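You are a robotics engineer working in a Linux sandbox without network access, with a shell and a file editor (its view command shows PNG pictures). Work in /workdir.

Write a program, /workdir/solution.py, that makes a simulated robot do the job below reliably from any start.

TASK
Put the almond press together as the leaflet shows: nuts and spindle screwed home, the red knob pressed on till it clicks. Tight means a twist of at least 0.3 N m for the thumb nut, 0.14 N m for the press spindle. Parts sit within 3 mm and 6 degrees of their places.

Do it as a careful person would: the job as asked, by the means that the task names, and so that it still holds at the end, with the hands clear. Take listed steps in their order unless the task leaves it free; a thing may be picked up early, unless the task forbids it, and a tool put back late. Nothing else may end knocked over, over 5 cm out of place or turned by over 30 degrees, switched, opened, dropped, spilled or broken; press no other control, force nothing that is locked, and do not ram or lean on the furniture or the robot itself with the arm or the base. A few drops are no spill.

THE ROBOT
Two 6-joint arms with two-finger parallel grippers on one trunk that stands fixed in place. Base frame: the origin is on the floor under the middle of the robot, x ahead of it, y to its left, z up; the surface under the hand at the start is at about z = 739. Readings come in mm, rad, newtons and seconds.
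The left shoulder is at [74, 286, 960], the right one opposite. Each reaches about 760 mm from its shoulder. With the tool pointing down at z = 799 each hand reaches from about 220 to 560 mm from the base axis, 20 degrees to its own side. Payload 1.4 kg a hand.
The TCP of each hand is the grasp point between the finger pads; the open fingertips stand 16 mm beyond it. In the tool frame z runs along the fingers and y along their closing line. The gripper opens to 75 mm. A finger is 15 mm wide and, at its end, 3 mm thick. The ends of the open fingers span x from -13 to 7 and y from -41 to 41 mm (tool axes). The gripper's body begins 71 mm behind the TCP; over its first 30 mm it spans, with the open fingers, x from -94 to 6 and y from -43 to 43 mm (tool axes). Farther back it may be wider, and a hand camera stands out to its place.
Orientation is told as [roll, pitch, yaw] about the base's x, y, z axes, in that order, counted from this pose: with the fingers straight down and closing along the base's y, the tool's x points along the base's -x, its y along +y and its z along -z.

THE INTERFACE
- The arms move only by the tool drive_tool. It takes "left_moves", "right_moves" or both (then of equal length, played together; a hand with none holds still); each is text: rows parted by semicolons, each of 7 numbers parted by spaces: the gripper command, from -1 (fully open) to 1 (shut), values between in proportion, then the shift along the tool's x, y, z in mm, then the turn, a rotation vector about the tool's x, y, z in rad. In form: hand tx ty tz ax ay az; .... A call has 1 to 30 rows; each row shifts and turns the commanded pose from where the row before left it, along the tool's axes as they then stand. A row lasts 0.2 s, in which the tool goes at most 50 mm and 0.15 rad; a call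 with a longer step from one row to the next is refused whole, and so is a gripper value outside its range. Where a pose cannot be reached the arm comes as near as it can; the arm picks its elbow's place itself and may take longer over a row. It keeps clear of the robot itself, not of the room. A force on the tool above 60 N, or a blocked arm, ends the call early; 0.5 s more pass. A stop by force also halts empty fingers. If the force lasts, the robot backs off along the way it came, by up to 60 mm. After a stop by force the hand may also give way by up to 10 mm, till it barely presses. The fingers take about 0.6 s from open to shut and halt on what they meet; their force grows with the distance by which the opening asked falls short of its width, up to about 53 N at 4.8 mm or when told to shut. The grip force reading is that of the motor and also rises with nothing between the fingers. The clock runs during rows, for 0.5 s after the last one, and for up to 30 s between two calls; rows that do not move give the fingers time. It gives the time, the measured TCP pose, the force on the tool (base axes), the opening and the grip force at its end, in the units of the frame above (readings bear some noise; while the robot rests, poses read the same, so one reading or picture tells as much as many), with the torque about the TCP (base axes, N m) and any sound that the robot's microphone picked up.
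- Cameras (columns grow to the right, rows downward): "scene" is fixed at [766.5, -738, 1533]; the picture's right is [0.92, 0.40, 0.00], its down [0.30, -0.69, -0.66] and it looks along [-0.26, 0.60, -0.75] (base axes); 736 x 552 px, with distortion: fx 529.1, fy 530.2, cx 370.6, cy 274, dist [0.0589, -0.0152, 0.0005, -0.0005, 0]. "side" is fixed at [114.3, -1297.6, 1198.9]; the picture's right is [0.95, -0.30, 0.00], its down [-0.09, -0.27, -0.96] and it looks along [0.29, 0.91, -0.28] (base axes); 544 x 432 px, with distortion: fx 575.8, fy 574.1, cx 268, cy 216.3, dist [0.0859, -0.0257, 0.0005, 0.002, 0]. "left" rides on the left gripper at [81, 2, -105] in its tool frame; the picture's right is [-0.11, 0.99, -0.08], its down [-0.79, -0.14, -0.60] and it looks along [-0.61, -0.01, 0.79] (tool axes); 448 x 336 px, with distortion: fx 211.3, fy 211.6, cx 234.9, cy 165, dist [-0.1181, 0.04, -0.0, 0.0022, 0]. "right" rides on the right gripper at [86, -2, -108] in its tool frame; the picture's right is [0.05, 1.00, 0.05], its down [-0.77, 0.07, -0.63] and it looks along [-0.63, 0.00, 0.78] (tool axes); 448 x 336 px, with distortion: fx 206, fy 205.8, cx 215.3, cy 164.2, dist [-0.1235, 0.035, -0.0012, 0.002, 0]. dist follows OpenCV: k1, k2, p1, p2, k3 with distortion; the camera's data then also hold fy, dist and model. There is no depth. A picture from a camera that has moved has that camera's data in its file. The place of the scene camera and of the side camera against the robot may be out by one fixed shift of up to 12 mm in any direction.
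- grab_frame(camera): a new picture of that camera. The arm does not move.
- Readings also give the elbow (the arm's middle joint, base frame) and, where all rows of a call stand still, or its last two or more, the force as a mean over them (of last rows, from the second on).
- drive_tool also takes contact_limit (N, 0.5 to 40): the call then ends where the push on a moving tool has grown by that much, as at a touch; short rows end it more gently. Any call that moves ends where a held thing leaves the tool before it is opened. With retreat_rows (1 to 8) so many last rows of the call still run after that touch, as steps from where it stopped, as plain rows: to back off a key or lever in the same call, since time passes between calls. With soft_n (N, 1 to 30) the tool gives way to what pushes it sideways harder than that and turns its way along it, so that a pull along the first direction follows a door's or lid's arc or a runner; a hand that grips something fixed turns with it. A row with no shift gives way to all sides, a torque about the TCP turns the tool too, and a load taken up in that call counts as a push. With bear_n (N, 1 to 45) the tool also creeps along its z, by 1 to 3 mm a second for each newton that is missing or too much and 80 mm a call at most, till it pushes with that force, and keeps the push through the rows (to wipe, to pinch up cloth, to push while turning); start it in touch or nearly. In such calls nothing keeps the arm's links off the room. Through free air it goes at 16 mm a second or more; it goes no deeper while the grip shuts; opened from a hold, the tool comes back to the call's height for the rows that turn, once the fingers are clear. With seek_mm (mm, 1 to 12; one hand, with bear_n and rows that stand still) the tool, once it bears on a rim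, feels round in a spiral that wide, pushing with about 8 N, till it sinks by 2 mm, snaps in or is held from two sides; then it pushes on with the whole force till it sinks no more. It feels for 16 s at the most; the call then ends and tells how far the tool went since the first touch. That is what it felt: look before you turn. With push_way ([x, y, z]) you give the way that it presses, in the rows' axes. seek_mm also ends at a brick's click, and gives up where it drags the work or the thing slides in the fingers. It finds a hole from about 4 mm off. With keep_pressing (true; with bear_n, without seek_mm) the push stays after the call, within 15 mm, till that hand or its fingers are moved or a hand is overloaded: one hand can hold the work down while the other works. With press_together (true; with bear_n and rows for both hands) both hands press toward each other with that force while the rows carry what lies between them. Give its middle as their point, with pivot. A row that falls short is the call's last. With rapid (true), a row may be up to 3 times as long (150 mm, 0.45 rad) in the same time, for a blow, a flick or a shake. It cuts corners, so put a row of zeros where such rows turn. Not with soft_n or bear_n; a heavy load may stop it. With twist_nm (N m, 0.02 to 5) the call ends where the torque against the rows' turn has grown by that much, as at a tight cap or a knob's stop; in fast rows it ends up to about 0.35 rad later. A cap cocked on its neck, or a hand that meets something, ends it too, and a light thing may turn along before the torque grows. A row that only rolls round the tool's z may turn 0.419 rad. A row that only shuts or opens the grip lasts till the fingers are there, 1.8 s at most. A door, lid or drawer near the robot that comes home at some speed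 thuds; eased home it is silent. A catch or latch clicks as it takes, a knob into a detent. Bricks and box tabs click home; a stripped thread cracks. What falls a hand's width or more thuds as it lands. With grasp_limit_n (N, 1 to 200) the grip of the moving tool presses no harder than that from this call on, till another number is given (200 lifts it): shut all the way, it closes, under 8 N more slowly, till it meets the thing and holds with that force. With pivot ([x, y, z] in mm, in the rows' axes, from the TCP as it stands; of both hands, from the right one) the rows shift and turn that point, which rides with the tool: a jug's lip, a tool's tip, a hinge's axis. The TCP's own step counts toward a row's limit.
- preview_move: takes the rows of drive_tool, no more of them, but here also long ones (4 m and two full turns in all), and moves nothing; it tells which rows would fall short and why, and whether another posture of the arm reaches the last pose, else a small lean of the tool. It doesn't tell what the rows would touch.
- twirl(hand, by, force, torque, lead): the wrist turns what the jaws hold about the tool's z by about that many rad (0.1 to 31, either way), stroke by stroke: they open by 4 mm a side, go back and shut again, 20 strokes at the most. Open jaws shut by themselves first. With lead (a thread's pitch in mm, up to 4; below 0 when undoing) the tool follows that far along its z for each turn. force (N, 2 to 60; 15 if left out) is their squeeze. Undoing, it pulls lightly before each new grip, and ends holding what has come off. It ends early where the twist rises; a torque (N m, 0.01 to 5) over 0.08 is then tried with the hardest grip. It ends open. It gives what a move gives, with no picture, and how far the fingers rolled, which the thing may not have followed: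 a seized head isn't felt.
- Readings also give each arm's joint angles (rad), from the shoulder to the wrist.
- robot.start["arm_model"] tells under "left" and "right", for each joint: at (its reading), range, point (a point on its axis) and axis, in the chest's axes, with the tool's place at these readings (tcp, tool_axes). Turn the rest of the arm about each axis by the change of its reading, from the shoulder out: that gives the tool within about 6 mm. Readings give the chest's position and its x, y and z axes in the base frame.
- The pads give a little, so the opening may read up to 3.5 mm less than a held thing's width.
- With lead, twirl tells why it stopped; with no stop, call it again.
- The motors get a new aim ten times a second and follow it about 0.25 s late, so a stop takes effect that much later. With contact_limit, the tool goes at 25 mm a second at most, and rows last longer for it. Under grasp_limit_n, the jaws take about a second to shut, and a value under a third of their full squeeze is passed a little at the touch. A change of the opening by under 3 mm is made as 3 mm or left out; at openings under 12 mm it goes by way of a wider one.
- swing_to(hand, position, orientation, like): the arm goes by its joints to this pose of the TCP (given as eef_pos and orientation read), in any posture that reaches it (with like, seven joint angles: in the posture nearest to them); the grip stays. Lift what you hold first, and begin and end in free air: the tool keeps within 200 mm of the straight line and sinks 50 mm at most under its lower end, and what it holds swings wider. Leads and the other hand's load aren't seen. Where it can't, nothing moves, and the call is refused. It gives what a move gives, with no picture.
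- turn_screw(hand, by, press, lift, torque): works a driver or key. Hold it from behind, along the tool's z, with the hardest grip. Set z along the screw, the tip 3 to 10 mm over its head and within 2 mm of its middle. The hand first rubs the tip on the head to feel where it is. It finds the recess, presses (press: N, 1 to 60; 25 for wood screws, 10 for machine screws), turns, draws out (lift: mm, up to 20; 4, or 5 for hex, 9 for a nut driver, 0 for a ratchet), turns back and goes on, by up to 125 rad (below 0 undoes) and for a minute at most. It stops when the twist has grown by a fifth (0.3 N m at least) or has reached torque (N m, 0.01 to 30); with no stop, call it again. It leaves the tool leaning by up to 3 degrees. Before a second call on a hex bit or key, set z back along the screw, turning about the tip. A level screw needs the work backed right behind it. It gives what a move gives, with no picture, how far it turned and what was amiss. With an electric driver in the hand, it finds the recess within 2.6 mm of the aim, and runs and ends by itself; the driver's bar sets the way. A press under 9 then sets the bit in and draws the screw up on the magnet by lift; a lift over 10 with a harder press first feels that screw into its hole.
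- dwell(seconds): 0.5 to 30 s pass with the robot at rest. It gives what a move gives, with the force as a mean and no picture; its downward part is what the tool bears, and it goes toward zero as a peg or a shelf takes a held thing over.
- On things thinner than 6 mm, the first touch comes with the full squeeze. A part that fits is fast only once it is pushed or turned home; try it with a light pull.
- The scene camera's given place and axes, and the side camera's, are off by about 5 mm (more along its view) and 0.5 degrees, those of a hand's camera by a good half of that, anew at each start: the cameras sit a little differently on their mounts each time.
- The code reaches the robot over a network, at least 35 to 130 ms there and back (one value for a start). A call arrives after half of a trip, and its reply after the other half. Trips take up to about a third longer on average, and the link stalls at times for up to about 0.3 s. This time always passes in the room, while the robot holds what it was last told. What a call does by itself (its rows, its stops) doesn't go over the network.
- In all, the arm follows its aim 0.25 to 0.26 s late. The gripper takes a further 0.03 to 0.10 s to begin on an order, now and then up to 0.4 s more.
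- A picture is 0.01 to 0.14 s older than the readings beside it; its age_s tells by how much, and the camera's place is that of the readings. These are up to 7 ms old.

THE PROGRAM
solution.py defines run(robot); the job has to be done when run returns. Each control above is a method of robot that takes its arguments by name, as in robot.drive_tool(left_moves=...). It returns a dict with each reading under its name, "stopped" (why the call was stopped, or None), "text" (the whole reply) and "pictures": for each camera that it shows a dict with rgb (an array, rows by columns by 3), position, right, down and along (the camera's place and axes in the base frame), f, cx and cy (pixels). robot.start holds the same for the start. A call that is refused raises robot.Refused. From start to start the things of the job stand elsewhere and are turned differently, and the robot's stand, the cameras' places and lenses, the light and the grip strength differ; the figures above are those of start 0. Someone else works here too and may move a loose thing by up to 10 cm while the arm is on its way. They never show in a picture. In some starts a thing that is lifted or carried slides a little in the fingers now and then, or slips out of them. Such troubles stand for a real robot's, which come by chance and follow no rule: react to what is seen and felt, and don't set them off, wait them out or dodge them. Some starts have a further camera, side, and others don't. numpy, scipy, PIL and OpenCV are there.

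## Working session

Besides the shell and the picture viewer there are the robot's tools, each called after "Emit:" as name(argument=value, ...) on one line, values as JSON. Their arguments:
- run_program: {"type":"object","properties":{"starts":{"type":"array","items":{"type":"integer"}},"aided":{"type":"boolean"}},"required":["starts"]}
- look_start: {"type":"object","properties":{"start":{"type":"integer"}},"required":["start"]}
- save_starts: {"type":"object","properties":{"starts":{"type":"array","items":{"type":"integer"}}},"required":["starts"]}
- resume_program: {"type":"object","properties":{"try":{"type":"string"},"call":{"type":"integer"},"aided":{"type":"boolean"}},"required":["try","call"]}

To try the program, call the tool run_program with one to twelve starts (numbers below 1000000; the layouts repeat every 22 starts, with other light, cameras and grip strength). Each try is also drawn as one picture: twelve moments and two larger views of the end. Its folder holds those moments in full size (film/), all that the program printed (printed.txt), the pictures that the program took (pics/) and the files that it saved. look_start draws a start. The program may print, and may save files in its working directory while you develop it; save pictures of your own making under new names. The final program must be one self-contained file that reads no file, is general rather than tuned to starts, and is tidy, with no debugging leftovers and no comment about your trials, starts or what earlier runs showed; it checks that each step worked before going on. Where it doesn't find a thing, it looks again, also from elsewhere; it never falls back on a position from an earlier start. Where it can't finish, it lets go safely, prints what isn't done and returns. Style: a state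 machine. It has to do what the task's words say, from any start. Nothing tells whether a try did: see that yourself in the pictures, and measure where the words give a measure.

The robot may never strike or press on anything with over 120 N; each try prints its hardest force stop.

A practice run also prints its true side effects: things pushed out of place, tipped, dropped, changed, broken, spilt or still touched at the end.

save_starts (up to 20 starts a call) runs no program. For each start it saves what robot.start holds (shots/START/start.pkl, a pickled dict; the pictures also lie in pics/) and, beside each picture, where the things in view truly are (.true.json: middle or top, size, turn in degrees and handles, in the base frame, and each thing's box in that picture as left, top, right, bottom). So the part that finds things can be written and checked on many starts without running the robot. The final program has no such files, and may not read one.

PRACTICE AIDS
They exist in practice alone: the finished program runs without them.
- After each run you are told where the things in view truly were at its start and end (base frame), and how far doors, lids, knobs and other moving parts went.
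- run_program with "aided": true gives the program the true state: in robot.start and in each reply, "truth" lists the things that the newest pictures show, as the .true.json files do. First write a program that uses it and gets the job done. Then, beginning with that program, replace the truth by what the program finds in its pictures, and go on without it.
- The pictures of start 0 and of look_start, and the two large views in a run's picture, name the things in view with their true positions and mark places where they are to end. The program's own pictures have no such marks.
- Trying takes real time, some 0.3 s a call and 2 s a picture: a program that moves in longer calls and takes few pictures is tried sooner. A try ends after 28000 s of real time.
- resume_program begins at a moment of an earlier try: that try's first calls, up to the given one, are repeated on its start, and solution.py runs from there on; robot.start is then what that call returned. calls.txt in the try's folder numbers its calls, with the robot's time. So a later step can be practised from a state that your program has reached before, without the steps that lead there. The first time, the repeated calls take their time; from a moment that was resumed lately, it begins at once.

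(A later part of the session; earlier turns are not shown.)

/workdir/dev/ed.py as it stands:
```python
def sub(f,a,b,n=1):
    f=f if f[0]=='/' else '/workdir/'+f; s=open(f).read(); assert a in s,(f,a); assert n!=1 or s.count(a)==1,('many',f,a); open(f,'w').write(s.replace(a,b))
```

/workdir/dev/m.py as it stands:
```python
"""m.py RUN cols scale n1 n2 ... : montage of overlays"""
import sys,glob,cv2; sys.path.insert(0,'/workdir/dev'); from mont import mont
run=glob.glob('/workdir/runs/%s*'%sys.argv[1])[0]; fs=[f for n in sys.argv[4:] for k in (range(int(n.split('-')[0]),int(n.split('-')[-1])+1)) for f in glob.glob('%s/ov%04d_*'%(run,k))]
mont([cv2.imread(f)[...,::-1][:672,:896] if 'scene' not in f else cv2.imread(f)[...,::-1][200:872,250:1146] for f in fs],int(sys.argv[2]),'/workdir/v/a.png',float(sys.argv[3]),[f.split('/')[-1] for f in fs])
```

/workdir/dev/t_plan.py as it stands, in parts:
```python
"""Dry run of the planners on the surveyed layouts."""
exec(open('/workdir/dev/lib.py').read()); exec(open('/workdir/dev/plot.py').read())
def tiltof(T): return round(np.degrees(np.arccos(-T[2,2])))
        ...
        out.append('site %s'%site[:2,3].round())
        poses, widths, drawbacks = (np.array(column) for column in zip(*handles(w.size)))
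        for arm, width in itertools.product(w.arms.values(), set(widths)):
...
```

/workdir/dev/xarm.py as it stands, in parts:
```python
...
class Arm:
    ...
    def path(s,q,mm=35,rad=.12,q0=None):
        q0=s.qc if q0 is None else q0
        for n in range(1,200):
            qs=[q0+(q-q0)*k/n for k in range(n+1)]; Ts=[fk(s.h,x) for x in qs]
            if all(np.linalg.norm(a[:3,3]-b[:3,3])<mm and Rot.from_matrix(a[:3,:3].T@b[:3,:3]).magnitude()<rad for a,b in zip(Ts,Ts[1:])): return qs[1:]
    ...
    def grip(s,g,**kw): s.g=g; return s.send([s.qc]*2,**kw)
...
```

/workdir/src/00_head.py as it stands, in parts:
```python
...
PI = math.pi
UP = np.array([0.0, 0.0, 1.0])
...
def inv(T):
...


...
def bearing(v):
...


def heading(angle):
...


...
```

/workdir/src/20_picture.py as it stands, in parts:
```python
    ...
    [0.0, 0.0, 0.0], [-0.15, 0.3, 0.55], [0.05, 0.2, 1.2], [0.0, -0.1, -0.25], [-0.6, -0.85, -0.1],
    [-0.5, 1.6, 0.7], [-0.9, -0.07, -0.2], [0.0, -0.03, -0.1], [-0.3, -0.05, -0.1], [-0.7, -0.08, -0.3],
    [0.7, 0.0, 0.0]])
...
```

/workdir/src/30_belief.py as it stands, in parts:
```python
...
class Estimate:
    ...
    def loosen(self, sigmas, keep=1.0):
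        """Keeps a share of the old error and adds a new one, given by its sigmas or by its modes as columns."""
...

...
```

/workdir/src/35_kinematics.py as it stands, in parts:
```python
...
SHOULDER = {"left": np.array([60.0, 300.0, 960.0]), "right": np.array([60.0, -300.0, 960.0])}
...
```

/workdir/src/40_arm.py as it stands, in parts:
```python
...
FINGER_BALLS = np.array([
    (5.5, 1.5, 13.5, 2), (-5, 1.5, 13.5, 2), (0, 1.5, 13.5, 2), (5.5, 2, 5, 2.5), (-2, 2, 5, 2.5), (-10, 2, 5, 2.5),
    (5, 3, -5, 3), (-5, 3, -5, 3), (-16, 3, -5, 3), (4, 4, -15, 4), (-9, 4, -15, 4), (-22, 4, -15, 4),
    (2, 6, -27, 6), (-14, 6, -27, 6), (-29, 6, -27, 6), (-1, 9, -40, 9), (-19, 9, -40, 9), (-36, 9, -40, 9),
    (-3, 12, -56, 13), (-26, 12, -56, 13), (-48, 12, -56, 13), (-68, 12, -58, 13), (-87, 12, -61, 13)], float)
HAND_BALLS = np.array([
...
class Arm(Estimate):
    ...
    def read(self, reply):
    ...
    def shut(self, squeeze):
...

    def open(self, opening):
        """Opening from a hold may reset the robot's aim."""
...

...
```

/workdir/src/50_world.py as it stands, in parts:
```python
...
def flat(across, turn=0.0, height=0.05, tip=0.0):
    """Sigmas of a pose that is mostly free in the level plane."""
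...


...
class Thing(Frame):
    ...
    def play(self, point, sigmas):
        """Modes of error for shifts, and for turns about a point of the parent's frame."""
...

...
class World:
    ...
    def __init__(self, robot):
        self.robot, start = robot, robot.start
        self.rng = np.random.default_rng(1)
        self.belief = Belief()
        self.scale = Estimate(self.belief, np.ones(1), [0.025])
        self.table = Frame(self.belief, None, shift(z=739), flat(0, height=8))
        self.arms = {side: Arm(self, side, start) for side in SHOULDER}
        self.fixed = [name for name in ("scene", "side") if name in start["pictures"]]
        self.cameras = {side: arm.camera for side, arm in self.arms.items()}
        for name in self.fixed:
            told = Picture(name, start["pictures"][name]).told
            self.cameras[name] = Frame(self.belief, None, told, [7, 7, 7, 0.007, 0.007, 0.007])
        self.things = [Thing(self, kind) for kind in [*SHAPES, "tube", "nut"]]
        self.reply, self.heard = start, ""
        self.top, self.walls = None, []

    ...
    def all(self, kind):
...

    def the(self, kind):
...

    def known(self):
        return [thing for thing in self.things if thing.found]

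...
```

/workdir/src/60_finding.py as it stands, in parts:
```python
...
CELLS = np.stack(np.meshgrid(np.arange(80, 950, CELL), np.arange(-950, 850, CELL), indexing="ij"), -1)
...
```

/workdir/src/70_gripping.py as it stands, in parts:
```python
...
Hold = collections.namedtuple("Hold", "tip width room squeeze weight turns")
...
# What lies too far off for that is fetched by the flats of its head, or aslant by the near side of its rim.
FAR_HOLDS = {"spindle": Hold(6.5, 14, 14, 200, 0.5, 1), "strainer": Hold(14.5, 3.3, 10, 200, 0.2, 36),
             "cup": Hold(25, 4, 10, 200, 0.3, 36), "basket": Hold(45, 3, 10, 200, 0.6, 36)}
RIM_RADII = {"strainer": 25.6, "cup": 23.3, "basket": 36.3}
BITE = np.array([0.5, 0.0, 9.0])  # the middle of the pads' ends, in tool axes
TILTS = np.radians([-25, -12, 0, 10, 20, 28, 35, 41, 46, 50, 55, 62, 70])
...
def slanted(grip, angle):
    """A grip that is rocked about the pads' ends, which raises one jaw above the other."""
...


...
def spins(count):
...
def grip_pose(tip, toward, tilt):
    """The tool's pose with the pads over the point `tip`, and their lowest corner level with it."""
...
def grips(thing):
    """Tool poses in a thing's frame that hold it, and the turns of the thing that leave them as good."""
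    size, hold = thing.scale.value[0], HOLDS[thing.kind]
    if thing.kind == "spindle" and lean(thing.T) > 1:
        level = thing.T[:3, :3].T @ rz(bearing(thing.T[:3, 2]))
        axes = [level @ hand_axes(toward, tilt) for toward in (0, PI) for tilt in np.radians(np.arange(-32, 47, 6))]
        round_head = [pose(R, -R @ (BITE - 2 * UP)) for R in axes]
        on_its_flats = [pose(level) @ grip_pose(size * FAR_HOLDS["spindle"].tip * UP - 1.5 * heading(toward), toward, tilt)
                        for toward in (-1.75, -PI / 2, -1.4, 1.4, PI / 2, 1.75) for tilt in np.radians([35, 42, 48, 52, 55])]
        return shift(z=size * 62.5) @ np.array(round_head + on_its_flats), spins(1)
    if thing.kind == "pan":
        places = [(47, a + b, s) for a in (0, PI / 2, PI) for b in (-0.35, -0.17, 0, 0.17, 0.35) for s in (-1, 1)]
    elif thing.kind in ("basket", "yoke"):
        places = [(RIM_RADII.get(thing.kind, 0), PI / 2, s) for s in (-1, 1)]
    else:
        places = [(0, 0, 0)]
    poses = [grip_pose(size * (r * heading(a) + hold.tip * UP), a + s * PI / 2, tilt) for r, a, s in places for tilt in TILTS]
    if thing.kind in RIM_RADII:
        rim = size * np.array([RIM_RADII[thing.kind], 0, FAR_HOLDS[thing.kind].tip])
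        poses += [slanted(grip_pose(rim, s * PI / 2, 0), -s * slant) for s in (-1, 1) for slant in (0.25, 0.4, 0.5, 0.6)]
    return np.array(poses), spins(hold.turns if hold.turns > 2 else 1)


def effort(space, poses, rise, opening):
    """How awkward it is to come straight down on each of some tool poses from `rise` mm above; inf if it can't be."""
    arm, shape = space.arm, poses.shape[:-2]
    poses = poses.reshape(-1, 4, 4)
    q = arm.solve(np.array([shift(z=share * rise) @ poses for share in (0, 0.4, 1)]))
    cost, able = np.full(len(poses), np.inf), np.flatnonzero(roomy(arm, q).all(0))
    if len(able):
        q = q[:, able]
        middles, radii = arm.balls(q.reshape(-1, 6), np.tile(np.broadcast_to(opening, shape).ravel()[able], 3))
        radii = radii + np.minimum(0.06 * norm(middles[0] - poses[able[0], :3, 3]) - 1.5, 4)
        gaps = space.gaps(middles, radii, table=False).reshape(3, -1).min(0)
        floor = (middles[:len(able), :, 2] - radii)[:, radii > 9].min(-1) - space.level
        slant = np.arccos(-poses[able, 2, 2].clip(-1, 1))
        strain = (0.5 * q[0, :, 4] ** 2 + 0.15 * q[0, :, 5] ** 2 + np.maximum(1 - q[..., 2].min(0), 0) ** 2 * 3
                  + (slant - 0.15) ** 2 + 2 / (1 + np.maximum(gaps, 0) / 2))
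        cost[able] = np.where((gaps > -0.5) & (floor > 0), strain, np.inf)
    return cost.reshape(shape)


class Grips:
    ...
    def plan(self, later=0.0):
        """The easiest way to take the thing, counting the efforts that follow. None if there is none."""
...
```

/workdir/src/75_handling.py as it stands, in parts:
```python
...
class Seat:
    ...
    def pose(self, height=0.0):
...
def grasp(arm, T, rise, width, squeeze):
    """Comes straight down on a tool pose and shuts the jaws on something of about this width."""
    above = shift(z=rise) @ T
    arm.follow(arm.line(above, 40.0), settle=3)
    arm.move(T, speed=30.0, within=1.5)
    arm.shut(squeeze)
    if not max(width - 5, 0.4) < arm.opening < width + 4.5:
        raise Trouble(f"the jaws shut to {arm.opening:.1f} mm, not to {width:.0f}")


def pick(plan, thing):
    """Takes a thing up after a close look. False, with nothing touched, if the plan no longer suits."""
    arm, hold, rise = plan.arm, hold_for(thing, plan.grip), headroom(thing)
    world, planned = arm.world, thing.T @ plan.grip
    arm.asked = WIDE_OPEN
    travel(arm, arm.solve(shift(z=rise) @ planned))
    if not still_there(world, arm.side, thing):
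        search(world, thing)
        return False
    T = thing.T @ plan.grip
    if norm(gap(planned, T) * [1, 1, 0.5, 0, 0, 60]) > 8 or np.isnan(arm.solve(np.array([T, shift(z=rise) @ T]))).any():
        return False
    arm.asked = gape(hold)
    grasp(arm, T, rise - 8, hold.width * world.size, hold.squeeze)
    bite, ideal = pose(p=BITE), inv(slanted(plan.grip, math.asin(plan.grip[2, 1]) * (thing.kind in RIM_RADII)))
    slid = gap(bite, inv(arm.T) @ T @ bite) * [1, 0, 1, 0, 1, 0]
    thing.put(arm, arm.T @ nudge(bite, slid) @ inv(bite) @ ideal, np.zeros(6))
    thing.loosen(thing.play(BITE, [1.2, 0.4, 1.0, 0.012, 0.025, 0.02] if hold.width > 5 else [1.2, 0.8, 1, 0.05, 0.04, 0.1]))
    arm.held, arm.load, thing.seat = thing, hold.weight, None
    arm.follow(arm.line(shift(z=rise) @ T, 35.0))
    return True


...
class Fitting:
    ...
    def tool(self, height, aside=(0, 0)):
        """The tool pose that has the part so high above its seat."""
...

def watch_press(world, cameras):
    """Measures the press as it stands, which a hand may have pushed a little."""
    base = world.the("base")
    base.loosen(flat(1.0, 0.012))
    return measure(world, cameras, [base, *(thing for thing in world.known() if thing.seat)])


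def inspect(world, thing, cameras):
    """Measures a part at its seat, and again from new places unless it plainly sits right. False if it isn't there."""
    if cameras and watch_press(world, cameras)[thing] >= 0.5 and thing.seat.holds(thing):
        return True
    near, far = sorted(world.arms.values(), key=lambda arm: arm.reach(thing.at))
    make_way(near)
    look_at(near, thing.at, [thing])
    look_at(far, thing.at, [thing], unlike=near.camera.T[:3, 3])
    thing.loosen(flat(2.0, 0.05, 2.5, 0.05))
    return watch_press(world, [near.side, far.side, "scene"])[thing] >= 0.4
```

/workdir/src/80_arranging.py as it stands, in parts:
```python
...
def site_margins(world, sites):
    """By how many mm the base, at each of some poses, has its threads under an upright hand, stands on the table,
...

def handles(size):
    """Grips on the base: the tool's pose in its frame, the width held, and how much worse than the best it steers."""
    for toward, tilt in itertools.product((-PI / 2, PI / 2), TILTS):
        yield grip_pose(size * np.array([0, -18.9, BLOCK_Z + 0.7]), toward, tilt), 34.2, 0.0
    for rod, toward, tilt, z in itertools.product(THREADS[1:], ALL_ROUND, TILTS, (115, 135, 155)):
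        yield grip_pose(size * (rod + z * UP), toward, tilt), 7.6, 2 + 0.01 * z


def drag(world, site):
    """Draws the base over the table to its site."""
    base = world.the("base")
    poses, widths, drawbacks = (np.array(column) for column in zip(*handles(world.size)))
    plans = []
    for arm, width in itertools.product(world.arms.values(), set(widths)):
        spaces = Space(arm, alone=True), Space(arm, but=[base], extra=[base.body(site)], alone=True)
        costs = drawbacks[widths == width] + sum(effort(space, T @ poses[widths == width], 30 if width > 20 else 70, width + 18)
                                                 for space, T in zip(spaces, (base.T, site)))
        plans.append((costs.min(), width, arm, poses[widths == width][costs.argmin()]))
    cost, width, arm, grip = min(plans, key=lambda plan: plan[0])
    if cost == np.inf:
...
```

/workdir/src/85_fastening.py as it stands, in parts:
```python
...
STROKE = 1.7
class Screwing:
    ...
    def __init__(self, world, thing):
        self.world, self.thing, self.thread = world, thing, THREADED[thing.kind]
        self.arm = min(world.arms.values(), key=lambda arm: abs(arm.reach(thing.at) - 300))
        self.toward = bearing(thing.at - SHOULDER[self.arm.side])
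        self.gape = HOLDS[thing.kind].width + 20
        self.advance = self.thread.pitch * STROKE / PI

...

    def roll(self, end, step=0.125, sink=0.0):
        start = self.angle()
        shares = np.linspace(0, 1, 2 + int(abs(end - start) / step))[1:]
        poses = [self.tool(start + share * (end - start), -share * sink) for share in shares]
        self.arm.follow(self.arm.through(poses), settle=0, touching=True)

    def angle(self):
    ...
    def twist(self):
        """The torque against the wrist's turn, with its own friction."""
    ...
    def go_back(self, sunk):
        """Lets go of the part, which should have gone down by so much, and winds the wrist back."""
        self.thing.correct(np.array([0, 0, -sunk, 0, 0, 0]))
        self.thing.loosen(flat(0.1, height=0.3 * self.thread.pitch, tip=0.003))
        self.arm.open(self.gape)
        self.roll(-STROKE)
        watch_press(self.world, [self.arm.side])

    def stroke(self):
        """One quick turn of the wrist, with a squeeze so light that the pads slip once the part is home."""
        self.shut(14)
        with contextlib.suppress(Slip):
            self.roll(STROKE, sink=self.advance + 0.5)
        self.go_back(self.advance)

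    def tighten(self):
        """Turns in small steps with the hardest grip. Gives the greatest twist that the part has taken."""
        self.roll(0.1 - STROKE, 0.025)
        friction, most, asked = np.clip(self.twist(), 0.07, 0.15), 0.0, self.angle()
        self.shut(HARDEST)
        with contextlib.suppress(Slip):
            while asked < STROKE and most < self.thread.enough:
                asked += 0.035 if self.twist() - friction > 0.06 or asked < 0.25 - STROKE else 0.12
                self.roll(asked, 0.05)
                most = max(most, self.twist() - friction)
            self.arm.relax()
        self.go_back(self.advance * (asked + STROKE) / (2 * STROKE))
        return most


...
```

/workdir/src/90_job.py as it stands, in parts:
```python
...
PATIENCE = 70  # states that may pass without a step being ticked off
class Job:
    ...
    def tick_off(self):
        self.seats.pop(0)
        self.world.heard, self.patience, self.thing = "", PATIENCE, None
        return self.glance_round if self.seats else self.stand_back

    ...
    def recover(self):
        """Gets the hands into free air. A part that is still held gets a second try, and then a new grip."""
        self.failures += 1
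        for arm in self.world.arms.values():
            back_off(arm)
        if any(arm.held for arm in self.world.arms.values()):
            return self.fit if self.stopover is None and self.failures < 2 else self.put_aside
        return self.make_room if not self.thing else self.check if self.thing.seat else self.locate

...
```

View /workdir/v/a.png

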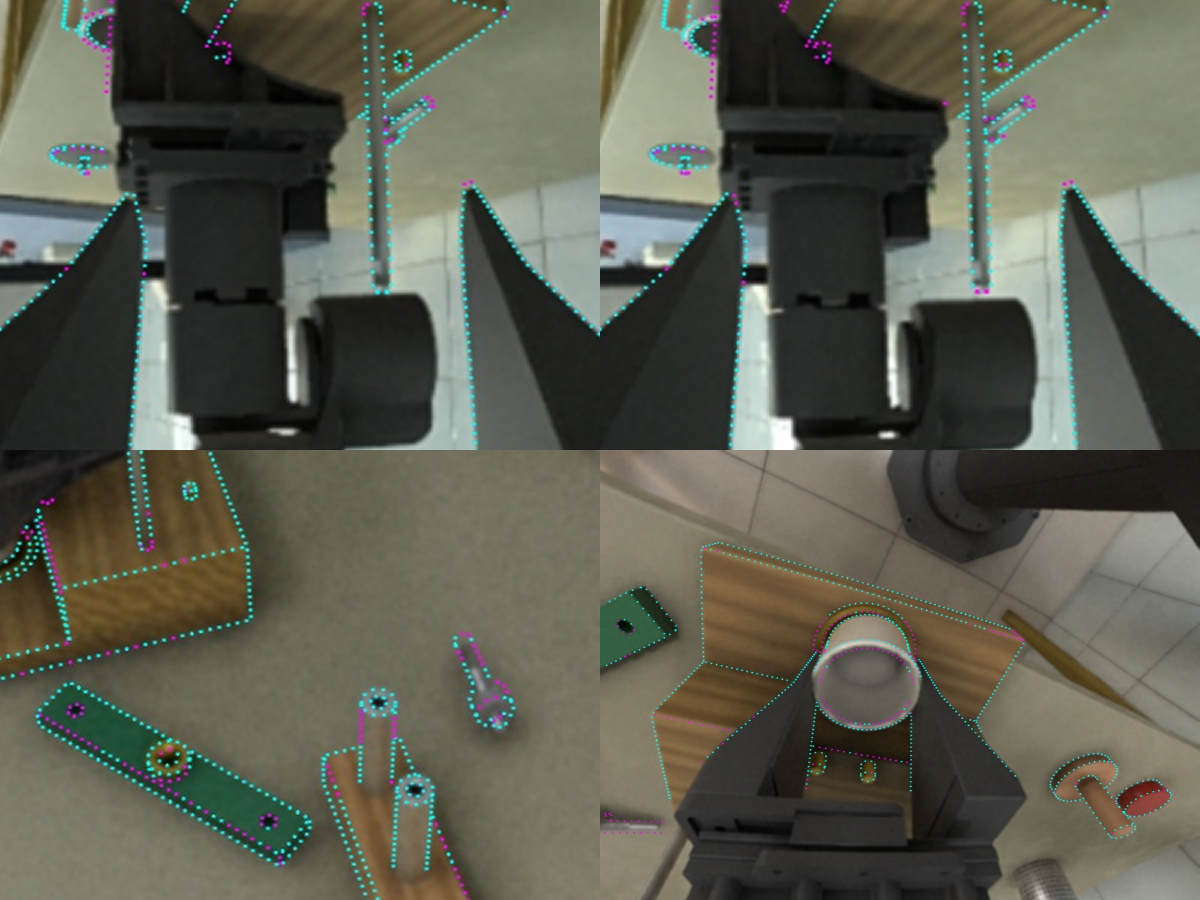

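```bash
cd /workdir && awk '($1>=1317 && $1<=1330) || ($1>=1416 && $1<=1440)' runs/027_start126/dev.log | grep -v "track\|measure\|weed\|look_at" | cut -c1-200; sed -n 1416,1434p runs/027_start126/calls.txt | tr '\n' ';'; python3 dev/m.py 027_start126 2 0.6 1318-1327 1417-1425
```

```text
1317  2130 == make_room  (ck 1313) cpu 88
1317  2130 < choose_site (array([ 350.4, -140.6]), [])
1317  2130 == choose  (ck 1313) cpu 88
1317  2130 == take strainer (ck 1313) cpu 92
1321  2152 < still_there (False, 'strainer at [ 695. -496.  740.] lean 0.0 | relerr [-8.6 48.9 -0.1] tilt 0 yaw -57.0/0', 'size 0.988 level 740.4')
1321  2152 > search strainer
1328  2168 < search strainer at [ 705. -546.  740.] lean 0.0 | relerr [ 1.3 -1.1 -0.2] tilt 0 yaw -57.0/-0
1328  2168 == make_room strainer (ck 1327) cpu 94
1328  2168 < choose_site (array([ 350.4, -140.6]), [])
1328  2168 == choose strainer (ck 1327) cpu 94
1328  2168 == recover strainer (ck 1327) cpu 98
1328  2168 > recover TROUBLE the strainer is out of reach
1330  2175 == locate strainer (ck 1330) cpu 98
1330  2175 > search strainer
1416  2404 < search strainer at [ 703. -546.  742.] lean 0.0 | relerr [ 0.   0.8 -0.3] tilt 0 yaw -57.0/-0
1416  2404 == make_room strainer (ck 1415) cpu 156
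1416  2404 < choose_site (array([ 350.1, -142.3]), [])
1416  2404 == choose strainer (ck 1415) cpu 156
1416  2404 == take strainer (ck 1415) cpu 160
1419  2416 < still_there (True, 'strainer at [ 703. -546.  742.] lean 0.0 | relerr [-0.   0.5 -0.3] tilt 0 yaw -57.0/-0', 'size 0.986 level 741.6')
1425  2429  < move [ 1.6 -0.3  3.1 -0.2 -0.4  0.3]
1426  2430 == recover strainer (ck 1426) cpu 160
1426  2430 > recover TROUBLE the jaws shut to 8.8 mm, not to 3
1432  2439 == locate strainer (ck 1432) cpu 160
1432  2439 > search strainer
1439  2460 < search strainer at [ 704. -546.  741.] lean 0.0 | relerr [ 1.2 -0.5 -0.6] tilt 0 yaw -57.0/0
1439  2460 == make_room strainer (ck 1438) cpu 162
1439  2460 < choose_site (array([ 350.2, -140.7]), [])
1439  2460 == choose strainer (ck 1438) cpu 162
1439  2460 == recover strainer (ck 1438) cpu 166
1439  2460 > recover TROUBLE the strainer is out of reach
1416 2403.6 s grab_frame;1417 2415.0 s drive_tool;1418 2416.0 s drive_tool;1419 2416.0 s grab_frame;1420 2418.1 s drive_tool;1421 2420.5 s drive_tool;1422 2422.3 s drive_tool;1423 2424.7 s drive_tool;1424 2426.7 s drive_tool;1425 2428.7 s drive_tool;1426 2430.1 s drive_tool;1427 2431.2 s swing_to;1428 2432.0 s swing_to;1429 2433.2 s drive_tool;1430 2434.0 s swing_to;1431 2436.4 s drive_tool;1432 2438.8 s drive_tool;1433 2445.6 s drive_tool;1434 2446.6 s drive_tool;
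```

View /workdir/v/a.png

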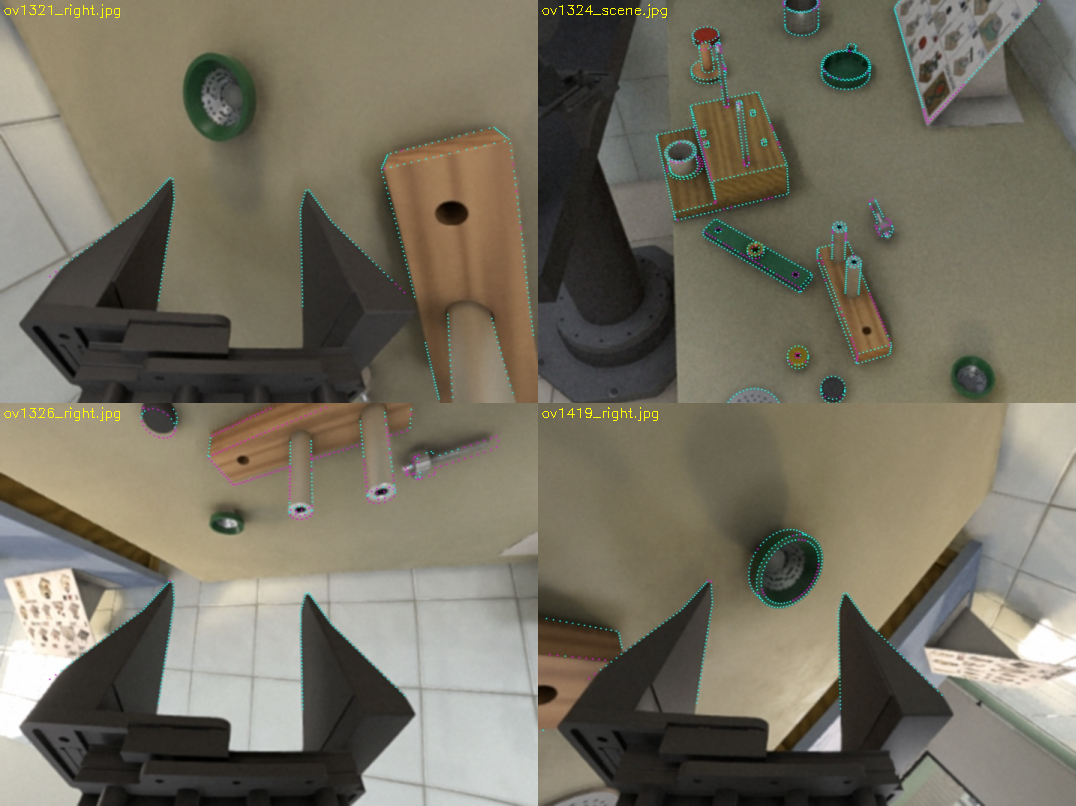

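```bash
cd /workdir && grep "choose_site" runs/027_start117/dev.log | awk '{k=$0; sub(/^ *[0-9]+ +[0-9]+/,"",k); print $1,k}' | cut -c1-70 | tr '\n' ' ' | sed 's/< choose_site (array//g'; echo; awk '($1>=555 && $1<=640)' runs/027_start117/dev.log | grep -v "track\|measure\|look_at" | cut -c1-180 | head -40; echo; awk '($1>=222 && $1<=300)' runs/027_start110/dev.log | grep -v "track" | cut -c1-200 | head -50
```

```text
30  ([ 365., -125.]), ['pan', 'nut']) 46  ([ 365., -125.]), ['nut']) 63  ([ 365., -125.]), []) 79  ([ 368.8, -122.4]), []) 110  ([ 367.7, -123.2]), []) 132  ([ 367.9, -122.9]), []) 157  ([ 368.4, -123.1]), []) 196  ([ 367.6, -122.9]), []) 233  ([ 367.5, -123.2]), []) 273  ([ 366.9, -122.4]), []) 334  ([ 366.3, -122.4]), []) 364  ([ 366.6, -122.2]), []) 395  ([ 366.9, -122.6]), []) 427  ([ 366.5, -122.3]), []) 570  ([320., 100.]), []) 
 556  1115 < stroke left -0.4 true [932.0, 949.0] yaw 24.0 tilt 0 base [424.0, -94.0] -159.0
 568  1128 < tighten 0.52 left -0.4 true [932.0, 949.0] yaw 19.0 tilt 0 base [438.0, -98.0] -162.0
568 0.09 -0.06 0.04 0.04 0.34 0.34 0.58 0.58 0.57 0.57 0.61
 569  1129 == tick_off nut (ck 569) cpu 75
 569  1129 == glance_round  (ck 569) cpu 75
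 570  1129 == make_room  (ck 569) cpu 75
 570  1129 < choose_site (array([320., 100.]), [])
 570  1129 == draw_base  (ck 569) cpu 75
 575  1147 < still_there (True, 'base at [ 433. -100.  741.] lean 0.0 | relerr [-4.7 -1.7  0.9] tilt 0 yaw -162.0/-162', 'size 1.034 level 739.8')
 581  1162  < move [ -3.5   8.  -14.7   1.9   1.3   0.6]
 582  1163 == recover base (ck 582) cpu 77
 582  1163 > recover TROUBLE the jaws shut to 0.0 mm, not to 35
 587  1170 == locate base (ck 587) cpu 77
 587  1170 > search base
 594  1188  < weed missing ['base'] wrong []
 594  1188  < weed missing ['base'] wrong []
 622  1248   < weed missing ['base'] wrong []
 622  1248   < weed missing ['base'] wrong []
 622  1248   < weed missing ['base'] wrong []
 622  1248  < survey size 1.035 level 739.6 base at [ 433. -100.  740.] lean 0.0 | relerr [-14.7   3.3   0.7] tilt 0 yaw -163.0/-162
 622  1248 < search base at [ 433. -100.  740.] lean 0.0 | relerr [-14.7   3.3   0.7] tilt 0 yaw -163.0/-162
 622  1248 == make_room base (ck 622) cpu 95
 622  1248 == look_round base (ck 622) cpu 95

 224   424  < measure base 0.87 cup 0.00 strainer 0.92 pan 0.82 sieve 0.72 basket 0.67
 224   424 < inspect (True, np.True_, 'miss', array([ 0.4, -0.2,  0.9,  0.6, -1. , -0. ]), 'basket at [ 361. -141.  819.] lean 1.2 | relerr [-0.6  1.2  0.1] tilt 0 yaw -34.0/-31')
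 224   424 == tick_off basket (ck 221) cpu 37
 224   424 == glance_round  (ck 221) cpu 37
 225   424 == make_room  (ck 221) cpu 37
 225   424 < choose_site (array([ 343.6, -110.3]), [])
 225   424 == choose  (ck 221) cpu 37
 225   424 == take ram (ck 221) cpu 37
 228   437 < still_there (True, 'ram at [587. 247. 737.] lean 0.0 | relerr [ 1.6  1.2 -1.4] tilt 0 yaw -91.0/-0', 'size 1.001 level 737.3')
 234   449  < move [ 1.9 -0.2  2.7 -0.  -0.3 -0. ]
 235   450 < grasp left miss [ 1.9 -0.2  2.8] open 21.8 tilt 35 q [-0.1  0.8  1.5  0.2  0.   0.1] F [-3.8  0.1  2.5] M [0.04, -0.02, 0.03]
 236   452 == fit ram (ck 236) cpu 37
 237   452 < still_there (True, 'base at [ 344. -110.  738.] lean 0.0 | relerr [-3.  -2.1 -0.8] tilt 0 yaw -151.0/-151', 'size 1.001 level 737.2')
 240   461 < carry ram at [ 360. -143.  891.] lean 0.7 | relerr [ 0.5 -0.7 -0. ] tilt 1 yaw -133.0/-41 q [-1.   0.7  1.1  0.7 -0.  -0.1]
 241   467 < look_at (True, 'dist 297')
 244   467  < measure base 0.86 cup 0.83 strainer 0.84 pan 0.89 sieve 0.94 basket 0.61 ram 0.97
 244   467 < watch off [-1.9 -2. ] h 72.3 F [-5.1  9.7 -2.1] M [0.12, 0.12, -0.12] ram at [ 359. -143.  892.] lean 0.6 | relerr [ 0.4 -2.4  0.6] tilt 1 yaw -133.0/-41
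 248   475 < move [ 0.1 -0.5  0.9 -0.2 -0.1  0. ]
 251   475  < measure base 0.85 cup 0.57 strainer 0.88 pan 0.82 sieve 0.75 basket 0.64 ram 0.94
 251   475 < watch off [-0.4  0.9] h 61.0 F [-5.6  8.8 -2.6] M [0.15, 0.04, -0.04] ram at [ 361. -140.  881.] lean 0.2 | relerr [ 1.1 -2.8  0.4] tilt 0 yaw -132.0/-41
 252   478 < line_up off [ 0.8 -0.7] h 62.5 F [ 0.2 -0.4  0.8] M [0.17, 0.01, -0.07]
 253   481 < dip off [0.2 0.3] h 54.3 F [0.2 1.2 2.6] M [0.08, 0.04, 0.02]
 255   484 < move [-0.5  0.9 -1.7  0.2  0.  -0.1]
 258   484  < measure base 0.83 cup 0.43 strainer 0.91 pan 0.84 sieve 0.84 basket 0.52 ram 0.97
 258   484 < watch off [ 0.8 -1.8] h 62.8 F [  7.7 -11.    2.3] M [0.14, 0.08, -0.12] ram at [ 362. -142.  883.] lean 0.5 | relerr [ 0.1 -0.3  1.2] tilt 0 yaw -132.0/-41
 262   493 < line_up off [ 0.3 -1.1] h 61.9 F [ 0.9 -2.  -0.4] M [0.17, 0.04, -0.05]
 263   496 < dip off [-0.4  0.3] h 51.9 F [-2.2  2.8  0.2] M [0.05, 0.01, 0.01]
 264   500 < lower off [ 0.1 -0.7] h -1.0 F [0.1 0.1 3.7] M [0.14, 0.01, 0.05]
 267   504 == check ram (ck 267) cpu 40
 270   504  < measure base 0.85 cup 0.67 strainer 0.88 pan 0.82 sieve 0.86 basket 0.59 ram 0.43
 273   520  < look_at (True, 'dist 222')
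 274   526  < look_at (True, 'dist 452')
 277   526  < measure base 0.87 cup 0.50 strainer 0.92 pan 0.80 sieve 0.86 basket 0.74 ram 0.39
 277   526 < inspect (False, np.True_, 'miss', array([-1.4, -0.8,  2. , -2. ,  0.6,  0. ]), 'ram at [ 359. -141.  822.] lean 2.1 | relerr [-0.6  1.6  2.3] tilt 0 yaw -132.0/-40')
 277   526 == locate ram (ck 274) cpu 42
 277   526 > search ram
 281   542  < look_at (True, 'dist 406')
 283   549  < look_at (True, 'dist 401')
 284   549  < weed missing ['ram'] wrong []
 284   549  < weed missing ['ram'] wrong []
```

```bash
cd /workdir && awk '($1>=440 && $1<=570)' runs/027_start117/dev.log | grep -v "track\|measure\|look_at" | cut -c1-150; python3 dev/m.py 027_start110 3 0.48 268-270 275-277; grep -h "stroke\|tighten" runs/027_start112/dev.log | awk '{print $(NF-2),$(NF-1),$NF}' | uniq -c | tr '\n' ';'
```

```text
 441   841 < watch off [-0.9  0.1] h 16.5 F [6.7 5.6 2.3] M [-0.1, 0.11, -0.12] nut at [ 450. -113.  956.] lean 1.0 | relerr [ 0.4 -0.1  1. ] tilt 0 y
 442   843 < move [ 0.7  0.9 -0.1  0.2  0.2 -0. ]
 445   843 < watch off [-0.2 -1. ] h 11.3 F [0.2 1.1 2.5] M [-0.18, 0.06, 0.0] nut at [ 451. -114.  951.] lean 0.4 | relerr [ 0.1 -0.1 -0.2] tilt 1 ya
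 447   848 < line_up off [0.2 0.1] h 12.1 F [-0.3  0.3 -1.8] M [0.11, -0.05, 0.05]
 448   851 < dip off [ 0.5 -0.7] h -0.5 F [-5.  -1.9  1. ] M [-0.26, -0.28, -0.05]
 449   853 < lower off [ 1.1 -0.4] h 1.5 F [8.9 3.6 4. ] M [-0.33, 0.3, 0.02]
 452   857 == check nut (ck 452) cpu 69
 455   857 < inspect (True, np.True_, 'miss', array([ 1.3, -0.4,  0.2, -1.4, -3. ,  0.1]), 'nut at [ 452. -113.  940.] lean 3.3 | relerr [ 0.1 -0.3  0
 455   857 == screw nut (ck 452) cpu 70
 461   874 < move [ 0.6  0.4 -1.  -0.2  0.2 -0. ]
 469   895 < stroke left 8.0 true [938.0, 955.0] yaw 47.0 tilt 0 base [379.0, -117.0] -149.0
 477   915 < stroke left 6.7 true [938.0, 955.0] yaw -141.0 tilt 0 base [382.0, -116.0] -149.0
 485   935 < stroke left 6.1 true [937.0, 954.0] yaw 30.0 tilt 0 base [388.0, -114.0] -150.0
 493   955 < stroke left 5.3 true [936.0, 953.0] yaw -167.0 tilt 0 base [391.0, -113.0] -150.0
 501   975 < stroke left 4.0 true [936.0, 953.0] yaw 2.0 tilt 0 base [398.0, -110.0] -151.0
 509   996 < stroke left 3.7 true [935.0, 952.0] yaw 172.0 tilt 0 base [404.0, -108.0] -151.0
 517  1016 < stroke left 3.4 true [934.0, 951.0] yaw -33.0 tilt 0 base [412.0, -105.0] -152.0
 525  1037 < stroke left 2.8 true [934.0, 951.0] yaw 141.0 tilt 0 base [417.0, -102.0] -152.0
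 533  1058 < stroke left 2.0 true [933.0, 950.0] yaw -52.0 tilt 0 base [417.0, -102.0] -152.0
 541  1078 < stroke left 1.2 true [932.0, 949.0] yaw 109.0 tilt 0 base [422.0, -100.0] -153.0
 549  1099 < stroke left 0.6 true [932.0, 949.0] yaw 31.0 tilt 0 base [424.0, -98.0] -153.0
 556  1115 < stroke left -0.4 true [932.0, 949.0] yaw 24.0 tilt 0 base [424.0, -94.0] -159.0
 568  1128 < tighten 0.52 left -0.4 true [932.0, 949.0] yaw 19.0 tilt 0 base [438.0, -98.0] -162.0
568 0.09 -0.06 0.04 0.04 0.34 0.34 0.58 0.58 0.57 0.57 0.61
 569  1129 == tick_off nut (ck 569) cpu 75
 569  1129 == glance_round  (ck 569) cpu 75
 570  1129 == make_room  (ck 569) cpu 75
 570  1129 < choose_site (array([320., 100.]), [])
 570  1129 == draw_base  (ck 569) cpu 75
     12 [368.0, -106.0] -176.0;      2 [369.0, -106.0] -176.0;     19 [368.0, -106.0] -176.0;
```

View /workdir/v/a.png

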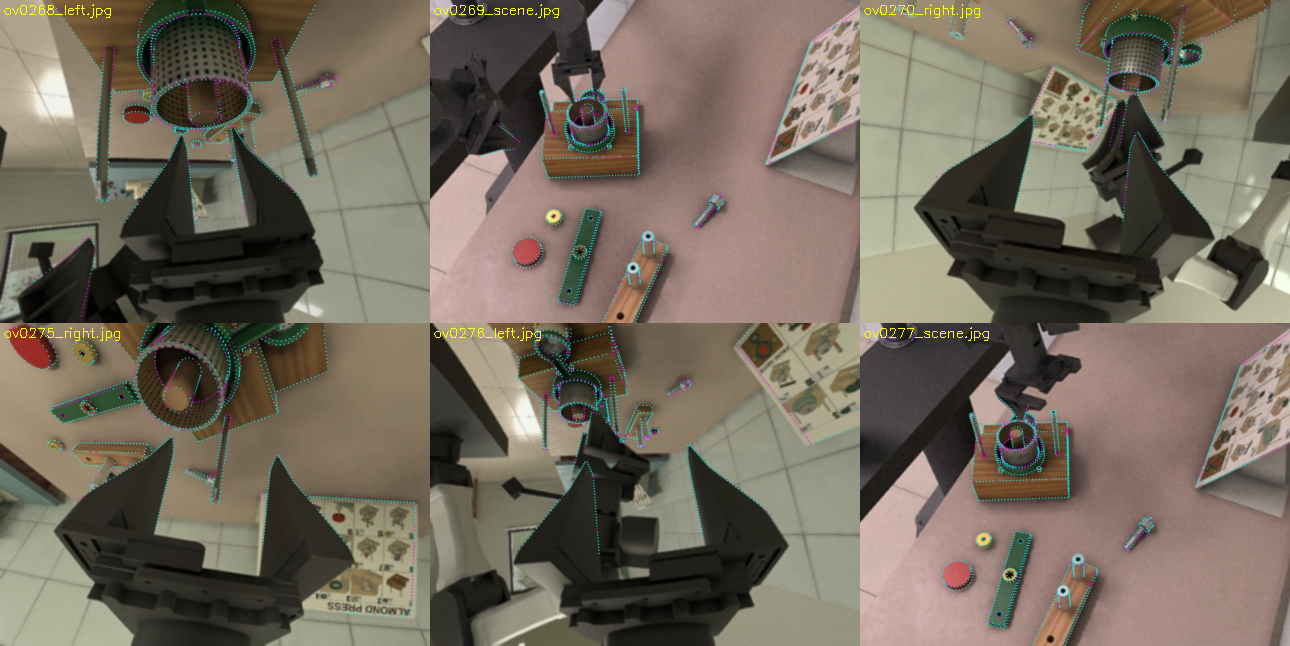

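```bash
cd /workdir
cat > /tmp/e.py <<'EOF'
import sys; sys.path.insert(0,'/workdir/dev')
from ed import sub
sub('src/40_arm.py','''(5.5, 2, 5, 2.5), (-2, 2, 5, 2.5), (-10, 2, 5, 2.5),
    (5, 3, -5, 3), (-5, 3, -5, 3), (-16, 3, -5, 3), (4, 4, -15, 4), (-9, 4, -15, 4), (-22, 4, -15, 4),
    (2, 6, -27, 6), (-14, 6, -27, 6), (-29, 6, -27, 6), (-1, 9, -40, 9), (-19, 9, -40, 9), (-36, 9, -40, 9),
''','''(5.5, 2, 5, 2.5), (-3, 2, 5, 2.5), (-12.5, 2, 5, 2.5),
    (5, 3, -5, 3), (-8, 3, -5, 3), (-22, 3, -5, 3), (4, 4, -15, 4), (-13, 4, -15, 4), (-31, 4, -15, 4),
    (2, 6, -27, 6), (-18, 6, -27, 6), (-41, 6, -27, 6), (-1, 9, -40, 9), (-26, 9, -40, 9), (-54, 9, -40, 9),
''')
sub('src/50_world.py','''        self.rng = np.random.default_rng(1)
''','''        self.rng = np.random.default_rng(1)
        self.whim = 0.0  # how much chance weighs in the choice of grips, so that a failed one is not tried over and over
''')
sub('src/50_world.py','''        return [thing for thing in self.things if thing.found]''','''        return [thing for thing in self.things if thing.found and (not thing.seat or thing.parent.found)]''')
sub('src/70_gripping.py','''+ 2 / (1 + np.maximum(gaps, 0) / 2))''','''+ 2 / (1 + np.maximum(gaps, 0) / 2) + arm.world.whim * arm.world.rng.random(len(able)))''')
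sub('src/70_gripping.py','''"strainer": Hold(14.5, 3.3, 10, 200, 0.2, 36),
             "cup": Hold(25, 4, 10, 200, 0.3, 36), "basket": Hold(45, 3, 10, 200, 0.6, 36)}
RIM_RADII = {"strainer": 25.6, "cup": 23.3, "basket": 36.3}
''','''"strainer": Hold(14.5, 6, 10.5, 200, 0.2, 36),
             "cup": Hold(25, 6, 10.5, 200, 0.3, 36), "basket": Hold(46, 6, 10.5, 200, 0.6, 36), "pan": Hold(12, 6, 10.5, 200, 0.8, 1)}
RIM_RADII = {"strainer": 25.6, "cup": 23.3, "basket": 36.3, "pan": 47.0}
''')
s=open('/workdir/src/70_gripping.py').read()
a=s.index('    if thing.kind == "pan":\n        places'); b=s.index('    return np.array(poses), spins(hold.turns')
s=s[:a]+'''    radius, angles = RIM_RADII.get(thing.kind, 0), [PI / 2]
    if thing.kind == "pan":  # between its ribs, and away from its spout
        angles = [a + b for a in (0, PI / 2, PI) for b in (-0.35, -0.17, 0, 0.17, 0.35)]
    on_wall = [(radius * heading(angle), angle + s * PI / 2, s) for angle in angles for s in (-1, 1)]
    places = on_wall if thing.kind in ("pan", "basket", "yoke") else [(np.zeros(3), 0, 0)]
    poses = [grip_pose(size * (spot + hold.tip * UP), toward, tilt) for spot, toward, _ in places for tilt in TILTS]
    if radius:
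        poses += [slanted(grip_pose(size * (spot + FAR_HOLDS[thing.kind].tip * UP), toward, 0), -s * slant)
                  for spot, toward, s in on_wall for slant in (0.45, 0.6, 0.7, 0.8)]
'''+s[b:]
open('/workdir/src/70_gripping.py','w').write(s)
sub('src/75_handling.py','if not max(width - 5, 0.4) < arm.opening < width + 4.5:','if not max(width - 5.5, 0.4) < arm.opening < width + 5.5:')
sub('src/75_handling.py','''    bite, ideal = pose(p=BITE), inv(slanted(plan.grip, math.asin(plan.grip[2, 1]) * (thing.kind in RIM_RADII)))
''','''    # A rim that is pinched aslant rocks into line with the pads, as far as their opening tells.
    slant, slant_left = math.asin(plan.grip[2, 1]) * (thing.kind in RIM_RADII), max(arm.opening - 3, 0) / 9
    bite, ideal = pose(p=BITE), inv(slanted(plan.grip, slant - np.clip(slant, -slant_left, slant_left)))
''')
sub('src/75_handling.py','''    thing.loosen(thing.play(BITE, [1.2, 0.4, 1.0, 0.012, 0.025, 0.02] if hold.width > 5 else [1.2, 0.8, 1, 0.05, 0.04, 0.1]))
''','''    firm, pinched = [1.2, 0.4, 1.0, 0.012, 0.025, 0.02], [1.2, 0.8, 1, 0.05 + 0.2 * abs(slant), 0.04, 0.1]
    thing.loosen(thing.play(BITE, firm if hold.width > 8 else pinched))
''')
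sub('src/75_handling.py','''"scene"])[thing] >= 0.4''','''"scene"])[thing] >= 0.3''')
sub('src/20_picture.py','[-0.3, -0.05, -0.1], [-0.7','[-0.3, 0.05, 0.1], [-0.7')
# screwing
sub('src/85_fastening.py','''        self.toward = bearing(thing.at - SHOULDER[self.arm.side])
''','''        self.place, self.toward = thing.at, bearing(thing.at - SHOULDER[self.arm.side])
''')
sub('src/85_fastening.py','''    def roll(self, end, step=0.125, sink=0.0):
''','''    def roll(self, end, step=0.125, way=np.zeros(3)):
''')
sub('src/85_fastening.py','''[self.tool(start + share * (end - start), -share * sink) for share in shares]''','''[pose(p=share * way) @ self.tool(start + share * (end - start)) for share in shares]''')
sub('src/85_fastening.py','''        watch_press(self.world, [self.arm.side])
''','''        watch_press(self.world, [self.arm.side], pushed=2.5)
''')
sub('src/85_fastening.py','''        """One quick turn of the wrist, with a squeeze so light that the pads slip once the part is home."""
        self.shut(14)
        with contextlib.suppress(Slip):
            self.roll(STROKE, sink=self.advance + 0.5)
''','''        """One quick turn of the wrist, with a squeeze so light that the pads slip once the part is home.

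        A press that has crept away is drawn back meanwhile.
        """
        back = np.clip(self.place - self.thing.at, -6, 6)
        self.shut(14)
        with contextlib.suppress(Slip):
            self.roll(STROKE, way=np.array([*back[:2], -self.advance - 0.5]))
''')
sub('src/85_fastening.py','''        friction, most, asked = np.clip(self.twist(), 0.07, 0.15), 0.0, self.angle()
''','''        friction, most, asked, end = np.clip(self.twist(), 0.07, 0.15), 0.0, self.angle(), STROKE
''')
sub('src/85_fastening.py','''            while asked < STROKE and most''','''            while asked < end and most''')
sub('src/85_fastening.py','''                most = max(most, self.twist() - friction)
''','''                most = max(most, self.twist() - friction)
                if most > 0.25:  # from here on the whole press might turn along
                    end = min(end, asked + 0.6)
''')
sub('src/75_handling.py','''def watch_press(world, cameras):
    """Measures the press as it stands, which a hand may have pushed a little."""
    base = world.the("base")
    base.loosen(flat(1.0, 0.012))''','''def watch_press(world, cameras, pushed=1.0):
    """Measures the press as it stands, which a hand may have pushed by about so many mm."""
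    base = world.the("base")
    base.loosen(flat(pushed, 0.012 * pushed))''')
# site
sub('src/80_arranging.py','''    base = world.the("base")
    spots = CELLS''','''    base = world.the("base")
    if any(tube.seat for tube in world.all("tube")) or (world.the("cup").seat and site_margins(world, base.T).min() > -25):
        return base.T, []
    spots = CELLS''')
sub('src/80_arranging.py','''def handles(size):
    """Grips on the base: the tool's pose in its frame, the width held, and how much worse than the best it steers."""
    for toward, tilt in itertools.product((-PI / 2, PI / 2), TILTS):
''','''def handles(world):
    """Grips on the base's pins and rods: the tool's pose in its frame, the width held, and how badly it steers."""
    size = world.size
    for toward, tilt in () if world.the("cup").seat else itertools.product((-PI / 2, PI / 2), TILTS):
''')
sub('src/80_arranging.py','handles(world.size)','handles(world)')
sub('dev/t_plan.py','handles(w.size)','handles(w)')
sub('src/90_job.py','''        self.world.heard, self.patience, self.thing = "", PATIENCE, None''','''        self.world.heard, self.world.whim, self.patience, self.thing = "", 0.0, PATIENCE, None''')
sub('src/90_job.py','''        self.failures += 1
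''','''        self.failures += 1
        self.world.whim += 0.7
''')
EOF
python3 /tmp/e.py; grep -n "STEEL, \|range(1" src/10_solids.py | head -3; (timeout 570 python3 dev/t_plan.py 0 1 2 3 4 5 6 7 8 9 > /tmp/p1.txt &  timeout 570 python3 dev/t_plan.py 10 11 12 13 14 15 16 17 18 19 > /tmp/p2.txt; wait); cat /tmp/p1.txt /tmp/p2.txt
```

```text
3:TABLE, WOOD, BRASS, STEEL, GREEN, RED, BLACK, CREAM, MESH, FINGER, SHINE = range(11)Traceback (most recent call last):
  File "/workdir/dev/t_plan.py", line 14, in <module>
    r=plan_relay(w,Grips(w,t),site)
                   ~~~~~^^^^^
  File "/workdir/src/70_gripping.py", line 102, in __init__
    self.taking = self.efforts(thing.T @ self.turns, headroom(thing)) + 4 * ~self.usual
                  ~~~~~~~~~~~~^^^^^^^^^^^^^^^^^^^^^^^^^^^^^^^^^^^^^^^
  File "/workdir/src/70_gripping.py", line 106, in efforts
    return np.array([effort(Space(arm, but=self.without, extra=extra, alone=True), places[..., None, :, :] @ self.poses,
                     ~~~~~~^^^^^^^^^^^^^^^^^^^^^^^^^^^^^^^^^^^^^^^^^^^^^^^^^^^^^^^^^^^^^^^^^^^^^^^^^^^^^^^^^^^^^^^^^^^^^
                            rise, self.gapes - narrower) for arm in self.arms])
                            ^^^^^^^^^^^^^^^^^^^^^^^^^^^^
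  File "/workdir/src/70_gripping.py", line 86, in effort
    + (slant - 0.15) ** 2 + 2 / (1 + np.maximum(gaps, 0) / 2) + arm.world.whim * arm.world.rng.random(len(able)))
                                                                ^^^^^^^^^^^^^^
AttributeError: 'World' object has no attribute 'whim'
Traceback (most recent call last):
  File "/workdir/dev/t_plan.py", line 14, in <module>
    r=plan_relay(w,Grips(w,t),site)
                   ~~~~~^^^^^
  File "/workdir/src/70_gripping.py", line 102, in __init__
    self.taking = self.efforts(thing.T @ self.turns, headroom(thing)) + 4 * ~self.usual
                  ~~~~~~~~~~~~^^^^^^^^^^^^^^^^^^^^^^^^^^^^^^^^^^^^^^^
  File "/workdir/src/70_gripping.py", line 106, in efforts
    return np.array([effort(Space(arm, but=self.without, extra=extra, alone=True), places[..., None, :, :] @ self.poses,
                     ~~~~~~^^^^^^^^^^^^^^^^^^^^^^^^^^^^^^^^^^^^^^^^^^^^^^^^^^^^^^^^^^^^^^^^^^^^^^^^^^^^^^^^^^^^^^^^^^^^^
  File "/workdir/src/70_gripping.py", line 86, in effort
    + (slant - 0.15) ** 2 + 2 / (1 + np.maximum(gaps, 0) / 2) + arm.world.whim * arm.world.rng.random(len(able)))
                                                                ^^^^^^^^^^^^^^
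AttributeError: 'World' object has no attribute 'whim'
```

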